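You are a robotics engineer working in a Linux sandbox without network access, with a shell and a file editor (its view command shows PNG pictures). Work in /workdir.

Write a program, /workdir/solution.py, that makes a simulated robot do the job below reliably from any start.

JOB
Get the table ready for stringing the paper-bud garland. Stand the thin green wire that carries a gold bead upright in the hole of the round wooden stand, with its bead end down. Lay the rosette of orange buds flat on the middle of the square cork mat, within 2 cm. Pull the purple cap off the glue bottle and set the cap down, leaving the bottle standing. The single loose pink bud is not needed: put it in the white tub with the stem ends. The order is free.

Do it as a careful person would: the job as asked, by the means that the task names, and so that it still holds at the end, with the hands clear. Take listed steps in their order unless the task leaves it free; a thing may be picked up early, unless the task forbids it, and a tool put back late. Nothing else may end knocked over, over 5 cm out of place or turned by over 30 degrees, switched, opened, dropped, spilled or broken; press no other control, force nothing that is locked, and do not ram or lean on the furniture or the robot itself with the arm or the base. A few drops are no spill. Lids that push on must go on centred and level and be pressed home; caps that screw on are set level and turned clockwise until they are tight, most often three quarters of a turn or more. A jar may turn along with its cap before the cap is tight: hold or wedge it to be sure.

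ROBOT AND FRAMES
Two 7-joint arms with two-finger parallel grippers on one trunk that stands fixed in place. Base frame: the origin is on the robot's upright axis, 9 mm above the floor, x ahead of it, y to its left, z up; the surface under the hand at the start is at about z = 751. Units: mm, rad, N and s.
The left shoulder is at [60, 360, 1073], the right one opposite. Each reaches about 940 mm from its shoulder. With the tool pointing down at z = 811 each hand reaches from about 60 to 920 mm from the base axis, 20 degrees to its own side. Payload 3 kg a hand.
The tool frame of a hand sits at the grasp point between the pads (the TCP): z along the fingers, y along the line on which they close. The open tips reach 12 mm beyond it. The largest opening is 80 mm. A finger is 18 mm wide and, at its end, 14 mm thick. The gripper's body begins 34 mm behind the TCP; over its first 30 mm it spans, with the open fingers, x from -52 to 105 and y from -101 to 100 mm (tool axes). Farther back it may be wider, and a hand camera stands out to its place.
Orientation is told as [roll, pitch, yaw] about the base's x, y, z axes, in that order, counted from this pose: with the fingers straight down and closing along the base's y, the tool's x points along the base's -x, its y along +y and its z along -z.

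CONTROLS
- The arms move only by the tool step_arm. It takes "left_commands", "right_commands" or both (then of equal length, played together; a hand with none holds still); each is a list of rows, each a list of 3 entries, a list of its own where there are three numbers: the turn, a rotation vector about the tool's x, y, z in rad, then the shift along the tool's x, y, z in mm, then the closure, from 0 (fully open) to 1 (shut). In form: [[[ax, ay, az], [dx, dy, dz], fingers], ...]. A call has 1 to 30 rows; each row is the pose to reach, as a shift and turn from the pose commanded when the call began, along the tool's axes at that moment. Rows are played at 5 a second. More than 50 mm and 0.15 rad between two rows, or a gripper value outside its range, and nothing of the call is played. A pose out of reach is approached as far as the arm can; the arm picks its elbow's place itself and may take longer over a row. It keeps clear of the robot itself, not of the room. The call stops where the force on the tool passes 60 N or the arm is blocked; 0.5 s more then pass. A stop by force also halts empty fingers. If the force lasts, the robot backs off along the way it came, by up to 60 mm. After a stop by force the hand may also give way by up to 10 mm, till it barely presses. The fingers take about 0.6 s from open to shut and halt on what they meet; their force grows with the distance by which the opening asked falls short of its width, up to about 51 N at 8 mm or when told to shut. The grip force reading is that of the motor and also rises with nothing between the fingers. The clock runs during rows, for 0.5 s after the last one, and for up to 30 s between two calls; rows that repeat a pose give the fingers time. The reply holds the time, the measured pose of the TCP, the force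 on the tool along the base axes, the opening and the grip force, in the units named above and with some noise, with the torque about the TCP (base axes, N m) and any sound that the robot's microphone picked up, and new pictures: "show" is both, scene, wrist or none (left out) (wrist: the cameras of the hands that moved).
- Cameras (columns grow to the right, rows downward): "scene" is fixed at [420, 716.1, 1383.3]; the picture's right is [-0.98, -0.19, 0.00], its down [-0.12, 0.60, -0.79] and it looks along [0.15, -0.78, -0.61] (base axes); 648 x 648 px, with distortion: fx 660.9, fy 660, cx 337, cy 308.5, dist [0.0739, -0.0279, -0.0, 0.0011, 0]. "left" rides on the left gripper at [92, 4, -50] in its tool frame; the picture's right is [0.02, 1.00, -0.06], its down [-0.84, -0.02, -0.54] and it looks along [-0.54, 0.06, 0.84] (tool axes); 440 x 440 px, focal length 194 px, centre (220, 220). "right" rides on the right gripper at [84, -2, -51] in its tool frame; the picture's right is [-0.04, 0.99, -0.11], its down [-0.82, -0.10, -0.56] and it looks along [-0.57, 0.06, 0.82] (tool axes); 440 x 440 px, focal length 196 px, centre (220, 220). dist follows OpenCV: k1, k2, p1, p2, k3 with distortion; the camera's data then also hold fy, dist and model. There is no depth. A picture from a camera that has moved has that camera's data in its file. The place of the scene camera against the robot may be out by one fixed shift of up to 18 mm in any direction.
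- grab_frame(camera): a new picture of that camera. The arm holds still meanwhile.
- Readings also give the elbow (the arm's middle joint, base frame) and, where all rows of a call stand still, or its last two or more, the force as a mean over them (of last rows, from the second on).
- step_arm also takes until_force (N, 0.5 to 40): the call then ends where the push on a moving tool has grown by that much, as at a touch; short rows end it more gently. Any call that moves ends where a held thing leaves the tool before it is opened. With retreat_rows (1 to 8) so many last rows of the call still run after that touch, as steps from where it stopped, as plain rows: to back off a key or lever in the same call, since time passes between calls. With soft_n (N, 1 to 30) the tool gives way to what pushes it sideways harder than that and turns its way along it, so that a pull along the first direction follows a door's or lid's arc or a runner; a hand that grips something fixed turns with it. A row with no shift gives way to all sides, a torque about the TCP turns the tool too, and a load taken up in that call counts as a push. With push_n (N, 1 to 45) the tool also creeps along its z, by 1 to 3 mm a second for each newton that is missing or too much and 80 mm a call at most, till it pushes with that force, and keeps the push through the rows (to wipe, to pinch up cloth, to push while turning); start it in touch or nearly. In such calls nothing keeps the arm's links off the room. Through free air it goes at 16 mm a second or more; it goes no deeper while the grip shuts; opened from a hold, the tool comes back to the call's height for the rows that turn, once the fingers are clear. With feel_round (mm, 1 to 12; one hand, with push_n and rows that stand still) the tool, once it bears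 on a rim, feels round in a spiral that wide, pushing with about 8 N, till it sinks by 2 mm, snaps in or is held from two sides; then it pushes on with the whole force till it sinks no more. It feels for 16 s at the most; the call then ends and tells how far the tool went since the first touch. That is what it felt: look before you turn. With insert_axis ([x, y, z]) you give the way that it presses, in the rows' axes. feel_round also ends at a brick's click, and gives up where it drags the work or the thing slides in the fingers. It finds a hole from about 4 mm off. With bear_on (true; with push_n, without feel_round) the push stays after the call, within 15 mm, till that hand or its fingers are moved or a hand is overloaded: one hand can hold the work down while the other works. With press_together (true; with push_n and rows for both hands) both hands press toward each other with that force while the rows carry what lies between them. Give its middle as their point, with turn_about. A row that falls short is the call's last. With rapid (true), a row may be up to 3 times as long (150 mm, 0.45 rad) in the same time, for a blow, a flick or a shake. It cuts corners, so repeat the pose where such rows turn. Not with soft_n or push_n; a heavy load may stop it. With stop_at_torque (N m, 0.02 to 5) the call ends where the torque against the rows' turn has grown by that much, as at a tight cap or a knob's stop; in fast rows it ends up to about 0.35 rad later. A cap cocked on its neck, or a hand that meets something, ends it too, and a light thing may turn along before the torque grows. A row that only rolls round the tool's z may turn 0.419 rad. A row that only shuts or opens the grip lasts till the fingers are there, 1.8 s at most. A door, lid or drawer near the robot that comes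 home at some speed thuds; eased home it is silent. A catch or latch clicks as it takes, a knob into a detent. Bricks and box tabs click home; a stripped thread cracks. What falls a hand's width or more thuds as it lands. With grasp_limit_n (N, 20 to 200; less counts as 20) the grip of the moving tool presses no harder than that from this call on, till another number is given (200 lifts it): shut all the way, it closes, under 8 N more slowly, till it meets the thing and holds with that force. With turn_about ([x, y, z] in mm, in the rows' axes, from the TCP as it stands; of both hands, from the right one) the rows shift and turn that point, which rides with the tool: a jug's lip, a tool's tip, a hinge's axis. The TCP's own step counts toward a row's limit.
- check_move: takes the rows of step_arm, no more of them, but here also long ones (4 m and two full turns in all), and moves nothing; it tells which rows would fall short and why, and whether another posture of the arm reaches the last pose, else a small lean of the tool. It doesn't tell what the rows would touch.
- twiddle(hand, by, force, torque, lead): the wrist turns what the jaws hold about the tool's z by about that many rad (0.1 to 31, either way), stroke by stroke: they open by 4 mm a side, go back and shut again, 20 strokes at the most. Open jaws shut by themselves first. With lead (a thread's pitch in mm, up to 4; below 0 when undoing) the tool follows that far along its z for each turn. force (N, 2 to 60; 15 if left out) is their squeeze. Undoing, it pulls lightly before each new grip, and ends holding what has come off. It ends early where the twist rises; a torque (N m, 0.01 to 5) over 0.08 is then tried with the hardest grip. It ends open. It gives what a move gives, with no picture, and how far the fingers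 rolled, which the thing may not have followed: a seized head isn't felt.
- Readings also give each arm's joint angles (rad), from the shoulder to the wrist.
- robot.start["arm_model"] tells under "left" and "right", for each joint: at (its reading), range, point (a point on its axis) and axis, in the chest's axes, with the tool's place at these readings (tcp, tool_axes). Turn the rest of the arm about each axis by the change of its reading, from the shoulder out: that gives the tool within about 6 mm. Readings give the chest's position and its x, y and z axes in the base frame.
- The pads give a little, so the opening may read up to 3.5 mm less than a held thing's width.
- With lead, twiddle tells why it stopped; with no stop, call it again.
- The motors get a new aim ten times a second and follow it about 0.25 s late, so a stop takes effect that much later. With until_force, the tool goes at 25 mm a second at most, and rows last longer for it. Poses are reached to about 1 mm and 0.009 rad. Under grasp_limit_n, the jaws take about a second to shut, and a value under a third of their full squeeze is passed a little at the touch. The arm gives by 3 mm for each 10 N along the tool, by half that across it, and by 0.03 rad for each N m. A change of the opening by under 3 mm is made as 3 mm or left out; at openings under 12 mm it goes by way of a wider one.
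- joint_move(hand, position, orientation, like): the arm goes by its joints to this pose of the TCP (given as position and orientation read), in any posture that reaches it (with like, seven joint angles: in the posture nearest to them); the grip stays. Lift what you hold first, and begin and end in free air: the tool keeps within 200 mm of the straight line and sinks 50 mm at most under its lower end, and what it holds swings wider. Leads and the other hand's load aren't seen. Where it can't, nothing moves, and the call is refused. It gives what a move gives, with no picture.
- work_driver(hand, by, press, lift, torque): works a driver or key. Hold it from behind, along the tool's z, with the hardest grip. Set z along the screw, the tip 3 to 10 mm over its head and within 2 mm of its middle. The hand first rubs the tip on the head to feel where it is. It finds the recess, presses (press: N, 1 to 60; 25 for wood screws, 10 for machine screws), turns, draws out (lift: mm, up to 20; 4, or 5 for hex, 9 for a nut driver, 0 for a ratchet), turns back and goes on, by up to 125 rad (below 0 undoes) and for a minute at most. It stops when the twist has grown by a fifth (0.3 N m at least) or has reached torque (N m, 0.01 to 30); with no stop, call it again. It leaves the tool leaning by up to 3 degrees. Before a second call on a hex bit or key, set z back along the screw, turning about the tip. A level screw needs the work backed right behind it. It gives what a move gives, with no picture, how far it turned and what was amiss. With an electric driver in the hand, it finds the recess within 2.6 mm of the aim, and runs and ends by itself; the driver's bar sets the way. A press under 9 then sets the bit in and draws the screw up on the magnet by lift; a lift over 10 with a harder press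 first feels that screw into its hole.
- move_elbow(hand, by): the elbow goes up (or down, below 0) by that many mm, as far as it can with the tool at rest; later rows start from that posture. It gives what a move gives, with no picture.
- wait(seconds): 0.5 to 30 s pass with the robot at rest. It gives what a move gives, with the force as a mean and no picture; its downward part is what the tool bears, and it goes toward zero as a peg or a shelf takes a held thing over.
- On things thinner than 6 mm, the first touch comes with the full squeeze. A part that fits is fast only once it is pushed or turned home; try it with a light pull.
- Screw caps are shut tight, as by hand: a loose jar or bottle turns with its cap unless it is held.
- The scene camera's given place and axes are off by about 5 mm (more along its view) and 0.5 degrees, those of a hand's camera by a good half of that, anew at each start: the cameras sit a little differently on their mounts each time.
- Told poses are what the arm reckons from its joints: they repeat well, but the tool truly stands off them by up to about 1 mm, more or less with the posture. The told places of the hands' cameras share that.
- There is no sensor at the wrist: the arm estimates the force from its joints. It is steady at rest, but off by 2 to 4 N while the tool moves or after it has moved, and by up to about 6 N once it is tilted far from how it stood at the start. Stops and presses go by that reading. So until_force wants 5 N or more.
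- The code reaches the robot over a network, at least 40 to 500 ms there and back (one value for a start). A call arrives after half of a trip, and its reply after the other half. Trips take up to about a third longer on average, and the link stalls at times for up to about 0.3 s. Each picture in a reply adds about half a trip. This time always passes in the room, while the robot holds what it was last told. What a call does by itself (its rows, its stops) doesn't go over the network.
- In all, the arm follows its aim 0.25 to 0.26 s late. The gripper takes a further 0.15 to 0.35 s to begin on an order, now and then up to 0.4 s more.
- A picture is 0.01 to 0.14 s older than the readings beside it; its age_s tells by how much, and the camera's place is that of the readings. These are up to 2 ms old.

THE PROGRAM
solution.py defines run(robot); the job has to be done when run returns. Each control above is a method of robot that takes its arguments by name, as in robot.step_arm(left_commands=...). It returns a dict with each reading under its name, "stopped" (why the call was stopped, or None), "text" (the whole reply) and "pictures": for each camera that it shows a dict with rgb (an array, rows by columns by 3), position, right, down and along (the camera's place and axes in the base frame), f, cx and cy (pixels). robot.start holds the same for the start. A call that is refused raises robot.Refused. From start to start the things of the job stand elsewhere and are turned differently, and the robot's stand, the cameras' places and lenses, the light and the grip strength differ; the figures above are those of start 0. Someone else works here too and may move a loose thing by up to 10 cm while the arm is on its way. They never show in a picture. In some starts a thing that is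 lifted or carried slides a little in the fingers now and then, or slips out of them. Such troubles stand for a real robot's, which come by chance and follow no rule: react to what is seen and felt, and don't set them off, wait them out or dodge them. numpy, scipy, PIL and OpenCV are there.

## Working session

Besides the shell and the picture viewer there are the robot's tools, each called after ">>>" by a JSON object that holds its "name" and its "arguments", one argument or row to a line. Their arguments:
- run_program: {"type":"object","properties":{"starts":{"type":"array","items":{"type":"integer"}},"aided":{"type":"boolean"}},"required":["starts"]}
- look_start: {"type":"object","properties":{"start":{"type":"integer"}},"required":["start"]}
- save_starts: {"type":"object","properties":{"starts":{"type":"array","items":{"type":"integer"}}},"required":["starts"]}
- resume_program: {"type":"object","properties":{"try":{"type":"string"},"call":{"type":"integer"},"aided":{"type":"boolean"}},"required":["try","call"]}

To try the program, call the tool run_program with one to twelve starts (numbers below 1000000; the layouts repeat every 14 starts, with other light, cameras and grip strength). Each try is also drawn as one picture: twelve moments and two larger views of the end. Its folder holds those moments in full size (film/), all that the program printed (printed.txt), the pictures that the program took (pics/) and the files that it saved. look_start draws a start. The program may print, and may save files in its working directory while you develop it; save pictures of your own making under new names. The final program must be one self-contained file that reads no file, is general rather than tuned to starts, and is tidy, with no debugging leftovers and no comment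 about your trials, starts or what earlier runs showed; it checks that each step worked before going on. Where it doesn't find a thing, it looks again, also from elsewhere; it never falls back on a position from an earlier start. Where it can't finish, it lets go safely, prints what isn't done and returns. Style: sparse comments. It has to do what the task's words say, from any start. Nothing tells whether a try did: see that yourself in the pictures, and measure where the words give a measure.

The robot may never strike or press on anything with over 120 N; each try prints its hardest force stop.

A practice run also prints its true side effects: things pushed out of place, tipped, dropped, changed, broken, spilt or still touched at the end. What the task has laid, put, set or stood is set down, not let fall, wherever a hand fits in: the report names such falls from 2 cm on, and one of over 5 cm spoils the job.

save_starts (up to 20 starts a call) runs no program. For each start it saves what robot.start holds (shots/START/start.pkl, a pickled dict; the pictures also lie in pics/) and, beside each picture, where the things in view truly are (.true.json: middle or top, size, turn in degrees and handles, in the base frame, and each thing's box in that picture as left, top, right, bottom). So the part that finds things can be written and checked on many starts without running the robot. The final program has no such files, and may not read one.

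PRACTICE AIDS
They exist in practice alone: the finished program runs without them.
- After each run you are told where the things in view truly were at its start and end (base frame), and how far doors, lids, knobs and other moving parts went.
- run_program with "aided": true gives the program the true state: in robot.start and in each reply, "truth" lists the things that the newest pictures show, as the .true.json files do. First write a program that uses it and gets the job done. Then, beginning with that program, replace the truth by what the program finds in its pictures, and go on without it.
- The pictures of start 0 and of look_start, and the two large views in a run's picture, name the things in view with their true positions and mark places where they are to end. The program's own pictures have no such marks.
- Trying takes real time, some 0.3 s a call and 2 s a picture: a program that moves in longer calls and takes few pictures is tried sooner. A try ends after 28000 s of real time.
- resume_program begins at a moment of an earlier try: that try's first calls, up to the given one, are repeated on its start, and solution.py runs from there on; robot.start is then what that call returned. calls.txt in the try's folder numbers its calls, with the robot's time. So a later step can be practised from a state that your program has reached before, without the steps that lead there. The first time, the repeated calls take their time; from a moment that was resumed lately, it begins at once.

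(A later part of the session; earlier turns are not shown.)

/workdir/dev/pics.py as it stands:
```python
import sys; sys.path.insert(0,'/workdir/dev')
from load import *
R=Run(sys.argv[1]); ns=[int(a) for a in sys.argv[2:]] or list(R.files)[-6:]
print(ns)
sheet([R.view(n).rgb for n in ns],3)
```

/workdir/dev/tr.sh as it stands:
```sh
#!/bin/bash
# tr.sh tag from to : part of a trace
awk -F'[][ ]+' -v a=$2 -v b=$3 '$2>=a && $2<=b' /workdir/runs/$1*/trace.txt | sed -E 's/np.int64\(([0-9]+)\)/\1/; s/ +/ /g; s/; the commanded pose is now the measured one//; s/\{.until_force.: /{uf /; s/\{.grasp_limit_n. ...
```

>>> {"name": "run_program", "arguments": {
  "starts": [154,152,117,118,126,159,160,161,162,163,167,169],
  "aided": true
}}

```text
start 154: the program ran to its end; ended at 521 s after 313 calls; force stops 0; side effects: none; picture: runs/061_start154/film.png
truly, at the start (base frame, mm): garland wire middle [477.0, 67.0, 755.0], turned -72.0 degrees; wire stand middle [920.0, -62.0, 765.0], turned 115.0 degrees; bud rosette middle [568.0, -70.0, 755.0], turned -78.0 degrees; cork mat top [670.0, -25.0, 757.0], turned -91.0 degrees; glue bottle middle [809.0, -97.0, 813.0], turned 62.0 degrees; dyed paper bud middle [493.0, 314.0, 754.0], turned -68.0 degrees; white tub middle [713.0, 153.0, 767.0], turned -98.0 degrees; awl middle [618.0, -356.0, 758.0], turned -92.0 degrees; glue cap middle [809.0, -97.0, 867.0], turned 62.0 degrees; cork mat middle [670.0, -25.0, 754.0], turned -88.0 degrees; bud rosette middle [829.0, -200.0, 759.0], turned -92.0 degrees; bud rosette middle [827.0, -266.0, 759.0], turned -75.0 degrees; steel tray middle [858.0, -234.0, 758.0], turned -92.0 degrees; thread drawer middle [557.0, -37.0, 648.0], slid to 0.0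 (shut 0.0, open 300.0); bud rosette middle [889.0, -203.0, 759.0], turned -58.0 degrees; desk fan vanes middle [970.0, -325.0, 942.0], turned to 0.0 degrees (shut 0.0, open 180.0)
truly, at the end (base frame, mm): garland wire middle [913.0, -91.0, 826.0], turned 115.0 degrees; wire stand middle [913.0, -92.0, 765.0], turned 112.0 degrees; bud rosette middle [673.0, -25.0, 761.0], turned -61.0 degrees; cork mat top [670.0, -25.0, 757.0], turned -91.0 degrees; glue bottle middle [808.0, -95.0, 813.0], turned 62.0 degrees; dyed paper bud middle [717.0, 145.0, 756.0], turned -69.0 degrees; white tub middle [713.0, 153.0, 767.0], turned -98.0 degrees; awl middle [618.0, -356.0, 758.0], turned -92.0 degrees; steel dish middle [686.0, 518.0, 764.0], turned -92.0 degrees
truly, parts that move: thread drawer slides from 0 (shut) to 300 (open) mm: 0 at the start, 0 to 0 on the way, 0 at the end; desk fan vanes turns from 0 (shut) to 180 (open) degrees: 0 at the start, 0 to 0 on the way, 0 at the end; desk fan speed dial turns from 0 (shut) to 120 (open) degrees: 0 at the start, 0 to 0 on the way, 0 at the end
[313] The table is ready.

start 152: the program ran to its end; ended at 533 s after 275 calls; force stops 0; side effects: none; picture: runs/061_start152/film.png
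truly, at the start (base frame, mm): garland wire middle [464.0, 136.0, 765.0], turned -89.0 degrees; wire stand middle [851.0, 52.0, 775.0], turned -100.0 degrees; bud rosette middle [443.0, 11.0, 765.0], turned 97.0 degrees; cork mat top [658.0, 70.0, 767.0], turned -76.0 degrees; glue bottle middle [752.0, -287.0, 823.0], turned 159.0 degrees; dyed paper bud middle [394.0, 450.0, 763.0], turned 47.0 degrees; white tub middle [673.0, 289.0, 777.0], turned -93.0 degrees; glue cap middle [752.0, -287.0, 877.0], turned 159.0 degrees; awl middle [661.0, -258.0, 768.0], turned -84.0 degrees; cork mat middle [658.0, 70.0, 764.0], turned -73.0 degrees; bud rosette middle [854.0, -137.0, 769.0], turned -67.0 degrees; bud rosette middle [846.0, -72.0, 769.0], turned -84.0 degrees; medium-stemmed paper bud middle [712.0, 421.0, 768.0], turned 66.0 degrees; long-stemmed paper bud middle [733.0, 407.0, 768.0], turned -8.0 degrees; steel tray middle [880.0, -101.0, 768.0], turned -84.0 degrees; medium-stemmed paper bud middle [735.0, 414.0, 768.0], turned -28.0 degrees
truly, at the end (base frame, mm): garland wire middle [852.0, 53.0, 835.0], turned 55.0 degrees; wire stand middle [851.0, 52.0, 775.0], turned -100.0 degrees; bud rosette middle [656.0, 68.0, 771.0], turned 90.0 degrees; cork mat top [658.0, 70.0, 767.0], turned -76.0 degrees; glue bottle middle [752.0, -290.0, 823.0], turned 160.0 degrees; dyed paper bud middle [685.0, 295.0, 765.0], turned 27.0 degrees; white tub middle [674.0, 289.0, 777.0], turned -93.0 degrees; steel dish middle [598.0, 617.0, 775.0], turned -84.0 degrees; medium-stemmed paper bud middle [715.0, 494.0, 769.0], turned -34.0 degrees
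truly, parts that move: desk fan vanes turns from 0 (shut) to 180 (open) degrees: 0 at the start, 0 to 0 on the way, 0 at the end; paper drawer slides from 0 (shut) to 300 (open) mm: 0 at the start, 0 to 0 on the way, 0 at the end; thread drawer slides from 0 (shut) to 300 (open) mm: 0 at the start, 0 to 0 on the way, 0 at the end; desk fan speed dial turns from 0 (shut) to 120 (open) degrees: 0 at the start, 0 to 0 on the way, 0 at the end
[275] The table is ready.

start 117: the program ran to its end; ended at 299 s after 178 calls; force stops 0; side effects: none; picture: runs/061_start117/film.png
truly, at the start (base frame, mm): garland wire middle [403.0, 131.0, 772.0], turned -84.0 degrees; wire stand middle [585.0, -78.0, 782.0], turned -19.0 degrees; bud rosette middle [356.0, 35.0, 772.0], turned 160.0 degrees; cork mat top [617.0, 85.0, 774.0], turned -73.0 degrees; glue bottle middle [493.0, -19.0, 830.0], turned -78.0 degrees; dyed paper bud middle [522.0, 290.0, 770.0], turned -30.0 degrees; white tub middle [649.0, 270.0, 784.0], turned -87.0 degrees; glue cap middle [493.0, -19.0, 884.0], turned -78.0 degrees; awl middle [550.0, -247.0, 775.0], turned -88.0 degrees; cork mat middle [617.0, 85.0, 771.0], turned -70.0 degrees; thread drawer middle [461.0, 42.0, 664.0], slid to 36.1 (shut 0.0, open 300.0); stem end middle [655.0, 255.0, 770.0], turned -125.0 degrees; stem end middle [665.0, 272.0, 770.0], turned -5.0 degrees
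truly, at the end (base frame, mm): garland wire middle [586.0, -77.0, 842.0], turned -155.0 degrees; wire stand middle [585.0, -77.0, 782.0], turned -19.0 degrees; bud rosette middle [617.0, 83.0, 778.0], turned -177.0 degrees; cork mat top [617.0, 84.0, 774.0], turned -73.0 degrees; glue bottle middle [494.0, -20.0, 830.0], turned -78.0 degrees; dyed paper bud middle [657.0, 275.0, 772.0], turned 33.0 degrees; white tub middle [649.0, 270.0, 784.0], turned -87.0 degrees; steel dish middle [558.0, 610.0, 781.0], turned -24.0 degrees; medium-stemmed paper bud middle [666.0, 511.0, 776.0], turned -15.0 degrees; long-stemmed paper bud middle [662.0, 539.0, 776.0], turned -137.0 degrees; glue cap middle [460.0, -222.0, 780.0], turned -84.0 degrees; medium-stemmed paper bud middle [681.0, 488.0, 776.0], turned -44.0 degrees; medium-stemmed paper bud middle [683.0, 532.0, 782.0], turned -94.0 degrees; long-stemmed paper bud middle [680.0, 571.0, 777.0], turned 176.0 degrees; long-stemmed paper bud middle [711.0, 435.0, 775.0], turned 11.0 degrees; awl middle [550.0, -247.0, 775.0], turned -88.0 degrees
truly, parts that move: thread drawer slides from 0 (shut) to 300 (open) mm: 36.1 at the start, 36.1 to 36.1 on the way, 36.1 at the end; desk fan vanes turns from 0 (shut) to 180 (open) degrees: 0 at the start, 0 to 0 on the way, 0 at the end; desk fan speed dial turns from 0 (shut) to 120 (open) degrees: 0 at the start, 0 to 0 on the way, 0 at the end
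[178] The table is ready.

start 118: the program ran to its end; ended at 780 s after 496 calls; force stops 0; side effects: glue/cap tipped; picture: runs/061_start118/film.png
truly, at the start (base frame, mm): garland wire middle [397.0, 49.0, 759.0], turned -74.0 degrees; wire stand middle [686.0, -168.0, 769.0], turned -90.0 degrees; bud rosette middle [448.0, -36.0, 759.0], turned -100.0 degrees; cork mat top [620.0, -48.0, 761.0], turned -107.0 degrees; glue bottle middle [704.0, -327.0, 817.0], turned -87.0 degrees; dyed paper bud middle [526.0, 229.0, 757.0], turned -129.0 degrees; white tub middle [651.0, 140.0, 771.0], turned -83.0 degrees; glue cap middle [704.0, -327.0, 870.0], turned -87.0 degrees; medium-stemmed paper bud middle [687.0, 300.0, 762.0], turned 61.0 degrees; awl middle [644.0, -368.0, 762.0], turned -92.0 degrees; long-stemmed paper bud middle [707.0, 284.0, 762.0], turned -13.0 degrees; short-stemmed paper bud middle [731.0, 247.0, 763.0], turned -107.0 degrees; cork mat middle [620.0, -48.0, 758.0], turned -104.0 degrees; printed card disc middle [730.0, 103.0, 755.0], turned -76.0 degrees; printed card disc middle [771.0, 142.0, 755.0], turned -56.0 degrees; printed card disc middle [758.0, 103.0, 755.0], turned -88.0 degrees
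truly, at the end (base frame, mm): garland wire middle [686.0, -167.0, 829.0], turned 1.0 degrees; wire stand middle [686.0, -168.0, 769.0], turned -90.0 degrees; bud rosette middle [620.0, -49.0, 765.0], turned -89.0 degrees; cork mat top [620.0, -48.0, 761.0], turned -107.0 degrees; glue bottle middle [708.0, -335.0, 817.0], turned -96.0 degrees; dyed paper bud middle [637.0, 132.0, 758.0], turned -143.0 degrees; white tub middle [651.0, 140.0, 771.0], turned -83.0 degrees; steel dish middle [589.0, 504.0, 769.0], turned -88.0 degrees; printed card strip middle [609.0, 655.0, 755.0], turned -84.0 degrees; awl middle [643.0, -368.0, 762.0], turned -91.0 degrees; punch button middle [734.0, 584.0, 799.0], slid to -0.0 (shut 0.0, open 8.0)
truly, parts that move: desk fan vanes turns from 0 (shut) to 180 (open) degrees: 0 at the start, 0 to 0 on the way, 0 at the end; punch button slides from 0 (shut) to 8 (open) mm: -0 at the start, -0 to -0 on the way, -0 at the end; thread drawer slides from 0 (shut) to 300 (open) mm: 0 at the start, 0 to 0 on the way, 0 at the end; desk fan speed dial turns from 0 (shut) to 120 (open) degrees: 0 at the start, 0 to 0 on the way, 0 at the end
[106] Could not pull the cap off and set it down: the bottle slid in the fingers.
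[185] Could not pull the cap off and set it down: the right hand stopped (right hand): the held thing left the tool.
[211] Could not pull the cap off and set it down: the fingers did not get down beside the cap.
[239] Could not pull the cap off and set it down: the fingers did not get down beside the cap.
[277] Could not pull the cap off and set it down: the cap does not stay put.
[302] Could not pull the cap off and set it down: the fingers did not get down beside the cap.
[330] Could not pull the cap off and set it down: the fingers did not get down beside the cap.
[358] Could not pull the cap off and set it down: the fingers did not get down beside the cap.
[451] Could not put the bottle back: the bottle slid in the fingers.
[496] Not done: pull the cap off and set it down.

start 126: the program ran to its end; ended at 1044 s after 554 calls; force stops 0; side effects: none; picture: runs/061_start126/film.png
truly, at the start (base frame, mm): garland wire middle [477.0, 67.0, 755.0], turned -72.0 degrees; wire stand middle [920.0, -62.0, 765.0], turned 115.0 degrees; bud rosette middle [568.0, -70.0, 755.0], turned -78.0 degrees; cork mat top [670.0, -25.0, 757.0], turned -91.0 degrees; glue bottle middle [809.0, -97.0, 813.0], turned 62.0 degrees; dyed paper bud middle [493.0, 314.0, 754.0], turned -68.0 degrees; white tub middle [713.0, 153.0, 767.0], turned -98.0 degrees; glue cap middle [809.0, -97.0, 867.0], turned 62.0 degrees; awl middle [618.0, -356.0, 758.0], turned -92.0 degrees; medium-stemmed paper bud middle [769.0, 307.0, 759.0], turned 57.0 degrees; long-stemmed paper bud middle [788.0, 290.0, 758.0], turned -17.0 degrees; medium-stemmed paper bud middle [792.0, 297.0, 759.0], turned -37.0 degrees; bud rosette middle [829.0, -200.0, 759.0], turned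 -92.0 degrees; medium-stemmed paper bud middle [787.0, 352.0, 759.0], turned -72.0 degrees; bud rosette middle [827.0, -266.0, 759.0], turned -75.0 degrees; short-stemmed paper bud middle [809.0, 251.0, 759.0], turned -111.0 degrees
truly, at the end (base frame, mm): garland wire middle [911.0, -90.0, 826.0], turned 112.0 degrees; wire stand middle [911.0, -91.0, 765.0], turned 110.0 degrees; bud rosette middle [672.0, -24.0, 761.0], turned -88.0 degrees; cork mat top [670.0, -25.0, 757.0], turned -91.0 degrees; glue bottle middle [807.0, -96.0, 813.0], turned 59.0 degrees; dyed paper bud middle [718.0, 143.0, 756.0], turned -70.0 degrees; white tub middle [713.0, 153.0, 767.0], turned -98.0 degrees; awl middle [618.0, -356.0, 758.0], turned -92.0 degrees; steel dish middle [686.0, 518.0, 764.0], turned -92.0 degrees
truly, parts that move: desk fan vanes turns from 0 (shut) to 180 (open) degrees: 0 at the start, 0 to 0 on the way, 0 at the end; desk fan speed dial turns from 0 (shut) to 120 (open) degrees: 0 at the start, 0 to 0 on the way, 0 at the end
[238] Could not stand the wire in its hole: the right hand stopped (right hand): the held thing left the tool.
[345] Could not stand the wire in its hole: the wire has slipped in the fingers.
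[467] Could not put the bottle back: the bottle slid in the fingers.
[499] Could not put the bottle back: the bottle slid in the fingers.
[554] The table is ready.

start 159: the program ran to its end; ended at 294 s after 184 calls; force stops 0; side effects: none; picture: runs/061_start159/film.png
truly, at the start (base frame, mm): garland wire middle [403.0, 131.0, 772.0], turned -84.0 degrees; wire stand middle [585.0, -78.0, 782.0], turned -19.0 degrees; bud rosette middle [356.0, 35.0, 772.0], turned 160.0 degrees; cork mat top [617.0, 85.0, 774.0], turned -73.0 degrees; glue bottle middle [493.0, -19.0, 830.0], turned -78.0 degrees; dyed paper bud middle [522.0, 290.0, 770.0], turned -30.0 degrees; white tub middle [649.0, 270.0, 784.0], turned -87.0 degrees; glue cap middle [493.0, -19.0, 884.0], turned -78.0 degrees; desk fan vanes middle [948.0, -179.0, 959.0], turned to 0.0 degrees (shut 0.0, open 180.0); bud rosette middle [791.0, -75.0, 776.0], turned -84.0 degrees; bud rosette middle [798.0, -141.0, 776.0], turned -67.0 degrees; white card disc middle [692.0, 208.0, 768.0], turned -84.0 degrees; white card disc middle [688.0, 192.0, 769.0], turned -84.0 degrees; awl middle [550.0, -246.0, 775.0], turned -88.0 degrees; white card disc middle [700.0, 198.0, 769.0], turned -84.0 degrees; steel tray middle [824.0, -105.0, 775.0], turned -84.0 degrees
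truly, at the end (base frame, mm): garland wire middle [586.0, -77.0, 842.0], turned -153.0 degrees; wire stand middle [586.0, -77.0, 782.0], turned -19.0 degrees; bud rosette middle [618.0, 85.0, 778.0], turned 108.0 degrees; cork mat top [617.0, 85.0, 774.0], turned -73.0 degrees; glue bottle middle [493.0, -19.0, 830.0], turned -78.0 degrees; dyed paper bud middle [656.0, 275.0, 772.0], turned 34.0 degrees; white tub middle [648.0, 269.0, 784.0], turned -87.0 degrees; steel dish middle [558.0, 610.0, 781.0], turned -24.0 degrees; medium-stemmed paper bud middle [665.0, 511.0, 776.0], turned -15.0 degrees; long-stemmed paper bud middle [662.0, 539.0, 776.0], turned -136.0 degrees; long-stemmed paper bud middle [664.0, 534.0, 776.0], turned -149.0 degrees; glue cap middle [460.0, -220.0, 780.0], turned -80.0 degrees; medium-stemmed paper bud middle [681.0, 489.0, 776.0], turned -44.0 degrees; medium-stemmed paper bud middle [683.0, 508.0, 775.0], turned -32.0 degrees; medium-stemmed paper bud middle [683.0, 532.0, 782.0], turned -94.0 degrees; long-stemmed paper bud middle [678.0, 554.0, 775.0], turned -84.0 degrees
truly, parts that move: desk fan vanes turns from 0 (shut) to 180 (open) degrees: 0 at the start, 0 to 0 on the way, 0 at the end; thread drawer slides from 0 (shut) to 300 (open) mm: 36.1 at the start, 36.1 to 36.1 on the way, 36.1 at the end; desk fan speed dial turns from 0 (shut) to 120 (open) degrees: 0 at the start, 0 to 0 on the way, 0 at the end
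[184] The table is ready.

start 160: the program ran to its end; ended at 566 s after 365 calls; force stops 0; side effects: none; picture: runs/061_start160/film.png
truly, at the start (base frame, mm): garland wire middle [397.0, 49.0, 759.0], turned -74.0 degrees; wire stand middle [686.0, -168.0, 769.0], turned -90.0 degrees; bud rosette middle [448.0, -36.0, 759.0], turned -100.0 degrees; cork mat top [620.0, -48.0, 761.0], turned -107.0 degrees; glue bottle middle [704.0, -327.0, 817.0], turned -87.0 degrees; dyed paper bud middle [526.0, 229.0, 757.0], turned -129.0 degrees; white tub middle [651.0, 140.0, 771.0], turned -83.0 degrees; glue cap middle [704.0, -327.0, 870.0], turned -87.0 degrees; awl middle [644.0, -368.0, 762.0], turned -92.0 degrees; short-stemmed paper bud middle [731.0, 247.0, 763.0], turned -107.0 degrees; long-stemmed paper bud middle [707.0, 284.0, 762.0], turned -13.0 degrees; medium-stemmed paper bud middle [687.0, 300.0, 762.0], turned 61.0 degrees; short-stemmed paper bud middle [752.0, 243.0, 763.0], turned 154.0 degrees; short-stemmed paper bud middle [752.0, 252.0, 762.0], turned -18.0 degrees; medium-stemmed paper bud middle [711.0, 291.0, 762.0], turned -33.0 degrees; printed card disc middle [730.0, 103.0, 755.0], turned -76.0 degrees
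truly, at the end (base frame, mm): garland wire middle [687.0, -169.0, 829.0], turned -9.0 degrees; wire stand middle [687.0, -169.0, 769.0], turned -90.0 degrees; bud rosette middle [620.0, -48.0, 765.0], turned -89.0 degrees; cork mat top [620.0, -48.0, 761.0], turned -107.0 degrees; glue bottle middle [704.0, -326.0, 817.0], turned -91.0 degrees; dyed paper bud middle [639.0, 132.0, 758.0], turned -143.0 degrees; white tub middle [650.0, 140.0, 771.0], turned -83.0 degrees; steel dish middle [589.0, 504.0, 769.0], turned -88.0 degrees; glue cap middle [460.0, -240.0, 767.0], turned -86.0 degrees; awl middle [643.0, -368.0, 762.0], turned -91.0 degrees
truly, parts that move: desk fan vanes turns from 0 (shut) to 180 (open) degrees: 0 at the start, 0 to 0 on the way, 0 at the end; punch button slides from 0 (shut) to 8 (open) mm: -0 at the start, -0 to -0 on the way, -0 at the end; desk fan speed dial turns from 0 (shut) to 120 (open) degrees: 0 at the start, 0 to 0 on the way, 0 at the end
[286] Could not put the bottle back: the bottle slid in the fingers.
[319] Could not put the bottle back: the bottle slid in the fingers.
[365] The table is ready.

start 161: the program ran to its end; ended at 282 s after 175 calls; force stops 0; side effects: none; picture: runs/061_start161/film.png
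truly, at the start (base frame, mm): garland wire middle [348.0, -32.0, 770.0], turned -99.0 degrees; wire stand middle [793.0, -48.0, 780.0], turned 8.0 degrees; bud rosette middle [403.0, -100.0, 770.0], turned -151.0 degrees; cork mat top [561.0, -119.0, 772.0], turned -74.0 degrees; glue bottle middle [470.0, -207.0, 828.0], turned 87.0 degrees; dyed paper bud middle [451.0, 142.0, 768.0], turned -69.0 degrees; white tub middle [574.0, 59.0, 782.0], turned -66.0 degrees; glue cap middle [470.0, -207.0, 881.0], turned 87.0 degrees; medium-stemmed paper bud middle [675.0, 209.0, 773.0], turned 110.0 degrees; medium-stemmed paper bud middle [697.0, 221.0, 773.0], turned 16.0 degrees; printed card disc middle [653.0, 84.0, 766.0], turned -81.0 degrees; medium-stemmed paper bud middle [650.0, 250.0, 774.0], turned -19.0 degrees; short-stemmed paper bud middle [743.0, 207.0, 774.0], turned -58.0 degrees; medium-stemmed paper bud middle [674.0, 262.0, 773.0], turned 123.0 degrees; long-stemmed paper bud middle [654.0, 258.0, 773.0], turned -176.0 degrees; medium-stemmed paper bud middle [626.0, 264.0, 774.0], turned 10.0 degrees
truly, at the end (base frame, mm): garland wire middle [793.0, -47.0, 840.0], turned 32.0 degrees; wire stand middle [793.0, -47.0, 780.0], turned 8.0 degrees; bud rosette middle [561.0, -118.0, 776.0], turned -30.0 degrees; cork mat top [561.0, -119.0, 772.0], turned -74.0 degrees; glue bottle middle [470.0, -207.0, 828.0], turned 87.0 degrees; dyed paper bud middle [575.0, 49.0, 770.0], turned -95.0 degrees; white tub middle [574.0, 60.0, 782.0], turned -66.0 degrees; awl middle [472.0, -431.0, 773.0], turned -35.0 degrees; steel dish middle [496.0, 417.0, 779.0], turned -58.0 degrees; printed card strip middle [515.0, 578.0, 766.0], turned -82.0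 degrees; printed card strip middle [513.0, 633.0, 766.0], turned -89.0 degrees; punch button middle [642.0, 512.0, 810.0], slid to -0.0 (shut 0.0, open 8.0); disc punch middle [657.0, 514.0, 786.0], turned -86.0 degrees; medium-stemmed paper bud middle [626.0, 353.0, 774.0], turned -109.0 degrees; stem tape roll middle [643.0, 613.0, 772.0], turned -86.0 degrees; medium-stemmed paper bud middle [629.0, 348.0, 773.0], turned -125.0 degrees
truly, parts that move: desk fan vanes turns from 0 (shut) to 180 (open) degrees: 0 at the start, 0 to 0 on the way, 0 at the end; punch button slides from 0 (shut) to 8 (open) mm: -0 at the start, -0 to -0 on the way, -0 at the end; thread drawer slides from 0 (shut) to 300 (open) mm: 28 at the start, 28 to 28 on the way, 28 at the end
[175] The table is ready.

start 162: the program ran to its end; ended at 302 s after 186 calls; force stops 0; side effects: none; picture: runs/061_start162/film.png
truly, at the start (base frame, mm): garland wire middle [353.0, 48.0, 770.0], turned -102.0 degrees; wire stand middle [892.0, 59.0, 780.0], turned -121.0 degrees; bud rosette middle [381.0, 126.0, 770.0], turned -54.0 degrees; cork mat top [573.0, -63.0, 772.0], turned -111.0 degrees; glue bottle middle [562.0, -259.0, 828.0], turned 0.0 degrees; dyed paper bud middle [408.0, 234.0, 768.0], turned -37.0 degrees; white tub middle [627.0, 129.0, 782.0], turned -92.0 degrees; glue cap middle [562.0, -259.0, 881.0], turned 0.0 degrees; desk fan vanes middle [849.0, -364.0, 956.0], turned to 0.0 degrees (shut 0.0, open 180.0); bud rosette middle [711.0, -235.0, 774.0], turned -93.0 degrees; bud rosette middle [708.0, -301.0, 774.0], turned -76.0 degrees; steel tray middle [739.0, -270.0, 773.0], turned -93.0 degrees; bud rosette middle [770.0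, -240.0, 774.0], turned -59.0 degrees; cork mat middle [573.0, -63.0, 769.0], turned -108.0 degrees; awl middle [496.0, -387.0, 773.0], turned -93.0 degrees; desk fan speed dial middle [842.0, -357.0, 813.0], turned to 0.0 degrees (shut 0.0, open 120.0)
truly, at the end (base frame, mm): garland wire middle [892.0, 59.0, 840.0], turned 59.0 degrees; wire stand middle [891.0, 60.0, 780.0], turned -121.0 degrees; bud rosette middle [575.0, -63.0, 776.0], turned -35.0 degrees; cork mat top [573.0, -63.0, 772.0], turned -111.0 degrees; glue bottle middle [562.0, -260.0, 828.0], turned 0.0 degrees; dyed paper bud middle [632.0, 117.0, 771.0], turned -63.0 degrees; white tub middle [627.0, 128.0, 782.0], turned -92.0 degrees; awl middle [496.0, -387.0, 773.0], turned -93.0 degrees; steel dish middle [583.0, 486.0, 779.0], turned -93.0 degrees; medium-stemmed paper bud middle [651.0, 350.0, 773.0], turned 21.0 degrees; long-stemmed paper bud middle [656.0, 325.0, 773.0], turned -54.0 degrees; punch button middle [734.0, 552.0, 810.0], slid to -0.0 (shut 0.0, open 8.0); medium-stemmed paper bud middle [663.0, 328.0, 773.0], turned -74.0 degrees
truly, parts that move: desk fan vanes turns from 0 (shut) to 180 (open) degrees: 0 at the start, 0 to 0 on the way, 0 at the end; desk fan speed dial turns from 0 (shut) to 120 (open) degrees: 0 at the start, 0 to 0 on the way, 0 at the end; punch button slides from 0 (shut) to 8 (open) mm: -0 at the start, -0 to -0 on the way, -0 at the end
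[186] The table is ready.

start 163: the program ran to its end; ended at 297 s after 179 calls; force stops 0; side effects: none; picture: runs/061_start163/film.png
truly, at the start (base frame, mm): garland wire middle [455.0, 17.0, 764.0], turned -107.0 degrees; wire stand middle [604.0, -267.0, 774.0], turned -1.0 degrees; bud rosette middle [420.0, -132.0, 764.0], turned -96.0 degrees; cork mat top [630.0, -95.0, 766.0], turned -99.0 degrees; glue bottle middle [520.0, -74.0, 822.0], turned 98.0 degrees; dyed paper bud middle [553.0, 313.0, 763.0], turned 89.0 degrees; white tub middle [675.0, 89.0, 776.0], turned -70.0 degrees; glue cap middle [520.0, -74.0, 876.0], turned 98.0 degrees; awl middle [562.0, -418.0, 767.0], turned -95.0 degrees; bud rosette middle [782.0, -274.0, 768.0], turned -95.0 degrees; cork mat middle [630.0, -95.0, 763.0], turned -96.0 degrees; bud rosette middle [777.0, -340.0, 768.0], turned -78.0 degrees; steel tray middle [809.0, -310.0, 767.0], turned -95.0 degrees; bud rosette middle [842.0, -281.0, 768.0], turned -61.0 degrees; desk fan vanes middle [916.0, -408.0, 951.0], turned to 0.0 degrees (shut 0.0, open 180.0); white card disc middle [752.0, -17.0, 760.0], turned -99.0 degrees
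truly, at the end (base frame, mm): garland wire middle [604.0, -268.0, 835.0], turned 73.0 degrees; wire stand middle [604.0, -269.0, 774.0], turned 0.0 degrees; bud rosette middle [631.0, -96.0, 770.0], turned 53.0 degrees; cork mat top [630.0, -95.0, 766.0], turned -99.0 degrees; glue bottle middle [521.0, -74.0, 822.0], turned 97.0 degrees; dyed paper bud middle [682.0, 96.0, 764.0], turned 52.0 degrees; white tub middle [674.0, 90.0, 776.0], turned -70.0 degrees; awl middle [562.0, -418.0, 767.0], turned -95.0 degrees; steel dish middle [680.0, 451.0, 773.0], turned -95.0 degrees
truly, parts that move: desk fan vanes turns from 0 (shut) to 180 (open) degrees: 0 at the start, 0 to 0 on the way, 0 at the end
[179] The table is ready.

start 167: the program ran to its end; ended at 382 s after 266 calls; force stops 0; side effects: none; picture: runs/061_start167/film.png
truly, at the start (base frame, mm): garland wire middle [302.0, -11.0, 772.0], turned -79.0 degrees; wire stand middle [516.0, -205.0, 782.0], turned 60.0 degrees; bud rosette middle [345.0, -230.0, 772.0], turned 97.0 degrees; cork mat top [506.0, -81.0, 774.0], turned -92.0 degrees; glue bottle middle [807.0, -137.0, 830.0], turned -83.0 degrees; dyed paper bud middle [507.0, 204.0, 770.0], turned -50.0 degrees; white tub middle [541.0, 100.0, 784.0], turned -70.0 degrees; short-stemmed paper bud middle [675.0, 183.0, 777.0], turned -9.0 degrees; short-stemmed paper bud middle [654.0, 182.0, 776.0], turned 151.0 degrees; short-stemmed paper bud middle [654.0, 191.0, 775.0], turned -21.0 degrees; short-stemmed paper bud middle [633.0, 187.0, 776.0], turned -109.0 degrees; short-stemmed paper bud middle [674.0, 200.0, 776.0], turned -87.0 degrees; short-stemmed paper bud middle [683.0, 181.0, 776.0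], turned 121.0 degrees; long-stemmed paper bud middle [672.0, 252.0, 775.0], turned 99.0 degrees; long-stemmed paper bud middle [722.0, 204.0, 775.0], turned 30.0 degrees; long-stemmed paper bud middle [611.0, 225.0, 775.0], turned -15.0 degrees
truly, at the end (base frame, mm): garland wire middle [516.0, -205.0, 842.0], turned 149.0 degrees; wire stand middle [516.0, -205.0, 782.0], turned 60.0 degrees; bud rosette middle [506.0, -81.0, 778.0], turned 106.0 degrees; cork mat top [506.0, -81.0, 774.0], turned -92.0 degrees; glue bottle middle [806.0, -138.0, 830.0], turned -83.0 degrees; dyed paper bud middle [545.0, 89.0, 771.0], turned -70.0 degrees; white tub middle [542.0, 100.0, 784.0], turned -69.0 degrees; steel dish middle [504.0, 451.0, 782.0], turned -91.0 degrees; awl middle [470.0, -387.0, 775.0], turned -38.0 degrees; printed card strip middle [531.0, 600.0, 768.0], turned -87.0 degrees; punch button middle [652.0, 523.0, 812.0], slid to -0.0 (shut 0.0, open 8.0); printed card strip middle [534.0, 655.0, 768.0], turned -94.0 degrees; disc punch middle [667.0, 523.0, 788.0], turned -91.0 degrees; medium-stemmed paper bud middle [604.0, 314.0, 775.0], turned -41.0 degrees; long-stemmed paper bud middle [614.0, 340.0, 776.0], turned -163.0 degrees; long-stemmed paper bud middle [613.0, 335.0, 776.0], turned -176.0 degrees
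truly, parts that move: desk fan vanes turns from 0 (shut) to 180 (open) degrees: 0 at the start, 0 to 0 on the way, 0 at the end; punch button slides from 0 (shut) to 8 (open) mm: -0 at the start, -0 to -0 on the way, -0 at the end; desk fan speed dial turns from 0 (shut) to 120 (open) degrees: 0 at the start, 0 to 0 on the way, 0 at the end
[266] The table is ready.

start 169: the program ran to its end; ended at 496 s after 340 calls; force stops 0; side effects: none; picture: runs/061_start169/film.png
truly, at the start (base frame, mm): garland wire middle [426.0, 105.0, 768.0], turned -102.0 degrees; wire stand middle [857.0, 16.0, 778.0], turned -86.0 degrees; bud rosette middle [391.0, -43.0, 768.0], turned 36.0 degrees; cork mat top [612.0, 15.0, 770.0], turned -79.0 degrees; glue bottle middle [749.0, -305.0, 826.0], turned 161.0 degrees; dyed paper bud middle [427.0, 307.0, 767.0], turned -49.0 degrees; white tub middle [639.0, 212.0, 780.0], turned -80.0 degrees; glue cap middle [749.0, -305.0, 880.0], turned 161.0 degrees; awl middle [588.0, -311.0, 772.0], turned -89.0 degrees; cork mat middle [612.0, 15.0, 767.0], turned -76.0 degrees; bud rosette middle [792.0, -208.0, 772.0], turned -72.0 degrees; bud rosette middle [790.0, -142.0, 772.0], turned -89.0 degrees; medium-stemmed paper bud middle [699.0, 360.0, 772.0], turned 61.0 degrees; white card disc middle [716.0, 148.0, 764.0], turned -89.0 degrees; short-stemmed paper bud middle [742.0, 307.0, 772.0], turned -107.0 degrees; long-stemmed paper bud middle [719.0, 344.0, 772.0], turned -13.0 degrees
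truly, at the end (base frame, mm): garland wire middle [859.0, 16.0, 839.0], turned 41.0 degrees; wire stand middle [858.0, 16.0, 778.0], turned -86.0 degrees; bud rosette middle [611.0, 12.0, 774.0], turned 69.0 degrees; cork mat top [612.0, 15.0, 770.0], turned -79.0 degrees; glue bottle middle [739.0, -298.0, 826.0], turned 161.0 degrees; dyed paper bud middle [642.0, 202.0, 768.0], turned -81.0 degrees; white tub middle [639.0, 212.0, 780.0], turned -80.0 degrees; steel dish middle [604.0, 566.0, 779.0], turned -89.0 degrees; awl middle [587.0, -311.0, 771.0], turned -88.0 degrees; medium-stemmed paper bud middle [709.0, 433.0, 772.0], turned -39.0 degrees
truly, parts that move: desk fan vanes turns from 0 (shut) to 180 (open) degrees: 0 at the start, 0 to 0 on the way, 0 at the end; thread drawer slides from 0 (shut) to 300 (open) mm: 0 at the start, 0 to 0 on the way, 0 at the end; desk fan speed dial turns from 0 (shut) to 120 (open) degrees: 0 at the start, 0 to 0 on the way, 0 at the end
[197] Could not stand the wire in its hole: the wire has slipped in the fingers.
[297] Could not put the bottle back: the bottle slid in the fingers.
[340] The table is ready.
```

```bash
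cd /workdir; dev/tr.sh 061_start118 170 211 150 | grep -vE "holds|taking_plan|grab_frame|locate (mat|tub|stand|ros|bud|wire)"; python dev/pics.py 061_start118 204 206 208
```

```text
170 r 0 JM 0.08 [ 561. -197.6 943.3] gap 35.9 0.1 
171 r 3 [ 558.5 -193.2 943.3] gap 35.9 0.0 F [-0.1 -0.9 0.2] 
172 r 10 {uf 10} [ 557.7 -178.2 876.2] gap 35.9 0.2 F [-0.5 -0.6 1.3] 
173 r 4 {gl 200} [ 557.6 -177.9 876.2] gap 9.6 51.8 F [-0.1 -1.8 0.9] 
173 < rest_plan right cap ('right', 16.3, 24, [0.2, 0.2, -0.0, 2.5, 1.0, 0.5, -2.4]) (0.2s)
173 < cap_rest_plan right ('right', 16.3, 24, [0.2, 0.2, -0.0, 2.5, 1.0, 0.5, -2.4]) (0.2s)
174 r 17 [ 557.2 -178.1 908.2] gap 9.6 52.4 F [-0.2 -1. -0.6] heard: pop
174 truth cap [557.0, -180.0, 902.0] -88.0 0 
176 r 6 [ 561.6 -226. 908.6] gap 9.6 52.0 F [-0.9 -0.6 1.1] 
176 truth cap [562.0, -227.0, 903.0] -88.0 0 inhand [ 3.3 -0.3 4.6]
177 l 8 {uf 5} [ 557.1 -175.9 817.7] gap 36.3 52.3 F [-0.2 0.3 4. ] TOUCH
177 truth bottle [558.0, -180.0, 817.0] -89.0 0 
178 l 5 [ 557.1 -175.9 817.6] gap 79.9 0.1 F [-0.1 0.3 3.6] 
179 l 4 [ 553.1 -130.6 821.9] gap 79.9 0.0 F [-1.5 0.1 3. ] 
179 truth cap [562.0, -227.0, 902.0] -88.0 0 inhand [ 3.9 -0.2 5.3]
180 l 5 [ 553.3 -131. 905.1] gap 79.9 0.1 F [-0.2 -0.2 2.1] 
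180 truth cap [562.0, -227.0, 903.0] -88.0 0 inhand [ 3.4 -0.3 4.5]
181 l 0 JM 0.01 [ 555. -129.7 955.3] gap 79.9 0.0 
181 truth cap [562.0, -227.0, 902.0] -88.0 0 inhand [ 3.8 -0.2 5.3]
182 l 0 JM 0.03 [494.8 99.6 967.3] gap 79.9 0.1 
183 l 0 JM 0.01 [ 405.6 443.1 1060.5] gap 79.9 0.0 
184 l 0 JM 0.02 [ 390.7 500.2 1075.2] gap 79.9 0.0 
185 r 0 JM 0.10 [ 510.8 -248.6 909.8] gap 0.0 40.7 stopped (right hand): the held thing left the tool
185 truth cap [700.0, -232.0, 765.0] -96.0 105 inhand [ 60.8 -188.1 134.1]
185 PRINT Could not pull the cap off and set it down: the right hand stopped (right hand): the held thing left the tool.
185 >> recover
186 wait {'seconds': 1} 
186 truth cap [718.0, -230.0, 760.0] 8.0 92 inhand [ 62.9 -204.7 138.4]
187 r 5 [ 512.2 -247.8 909.4] gap 30.0 0.1 F [-1. -1. 1.] 
188 r 4 [ 512.5 -266.9 949.9] gap 30.0 0.1 F [ 0.5 -1.3 -0.3] 
188 >> survey
189 r 2 [ 512.5 -266.8 949.8] gap 79.9 0.1 F [ 0.4 -1.3 -0.3] 
190 r 0 JM 0.00 [ 400.2 -478.8 1063.6] gap 79.9 0.1 
191 r 0 JM 0.01 [ 390.1 -500.1 1075.1] gap 79.9 0.0 
192 l 9 [ 519.5 189.9 1025.4] gap 79.9 0.0 F [0.8 0.5 1.5] 
192 r 9 [ 519.6 -189.2 1023.9] gap 79.9 0.0 F [ 0.7 -1. -0.7] 
195 l 6 [ 720. 169.8 1105.7] gap 79.9 0.1 F [-0.1 0.5 1.5] 
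195 r 6 [ 719.7 -170.7 1106.2] gap 79.9 0.1 F [-0.9 -1.2 -0.4] 
198 l 12 [ 391.7 501.2 1073.6] gap 79.9 0.1 F [0.2 1.4 2.1] 
198 r 12 [ 390.4 -499.9 1074.3] gap 79.9 0.0 F [ 0.3 -0.9 -0.8] 
198 < locate bottle ([558.7, -180.0], 0.0, 0, 0.95) (0.2s)
198 < locate cap ([719.3, -229.6], 90.0, 0, 0.96, 'lying') (0.1s)
198 < fan [array([ 964., -344.])]
198 >> uncap
198 >> fetch_cap
198 < slant_plan left cap None (0.0s)
198 < slant_plan right cap ('right', 54.5, 0, [0.3, 0.6, -0.1, 1.7, 0.1, 0.9, -1.4]) (0.1s)
198 < grasp_plan left cap None (0.0s)
198 < grasp_plan right cap ('right', 63.8, 12, [0.2, 0.6, -0.0, 1.7, 0.0, 0.9, -1.8]) (0.2s)
198 < grasp_plan right cap ('right', 63.8, 12, [0.2, 0.6, -0.0, 1.7, 0.0, 0.9, -1.8]) (0.2s)
199 r 2 [ 390.6 -500. 1074.2] gap 26.6 0.1 F [-0.8 -0.4 0.1] 
200 r 0 JM 0.03 [ 539.4 -377. 997.6] gap 26.6 0.0 
201 r 0 JM 0.03 [ 688.8 -254.5 925.5] gap 26.6 0.0 
202 r 0 JM 0.03 [ 719.1 -230.1 905.3] gap 26.6 0.0 
203 r 3 [ 719.3 -229. 905.7] gap 26.6 0.1 F [-0.5 -0.8 0.1] 
204 < locate cap ([719.4, -229.8], 95.0, 0, 0.89, 'lying') (0.0s)
205 r 4 [ 719.3 -229.3 816.8] gap 26.6 0.1 F [ 0.4 -0.2 0. ] 
206 < locate cap ([718.9, -229.6], 95.0, 0, 0.91, 'lying') (0.0s)
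207 r 3 [ 719.2 -230.3 787.8] gap 26.6 0.0 F [-0.4 -0.3 0.2] 
208 < locate cap ([719.0, -229.9], 95.0, 0, 0.89, 'lying') (0.0s)
209 r 3 [ 719. -229.9 806.1] gap 26.6 0.1 F [-0.4 -0.5 0.3] 
210 r 30 {uf 5} [ 719.7 -230.2 780.9] gap 26.6 0.0 F [-0.1 -1. 0.1] TOUCH
211 r 19 {uf 5} [ 719.8 -230.1 780.8] gap 26.6 0.0 F [-0.2 -0.7 0.1] TOUCH
211 < touch_down right 13.4 (9.6s)
211 PRINT Could not pull the cap off and set it down: the fingers did not get down beside the cap.
211 >> recover
[204, 206, 208]
```

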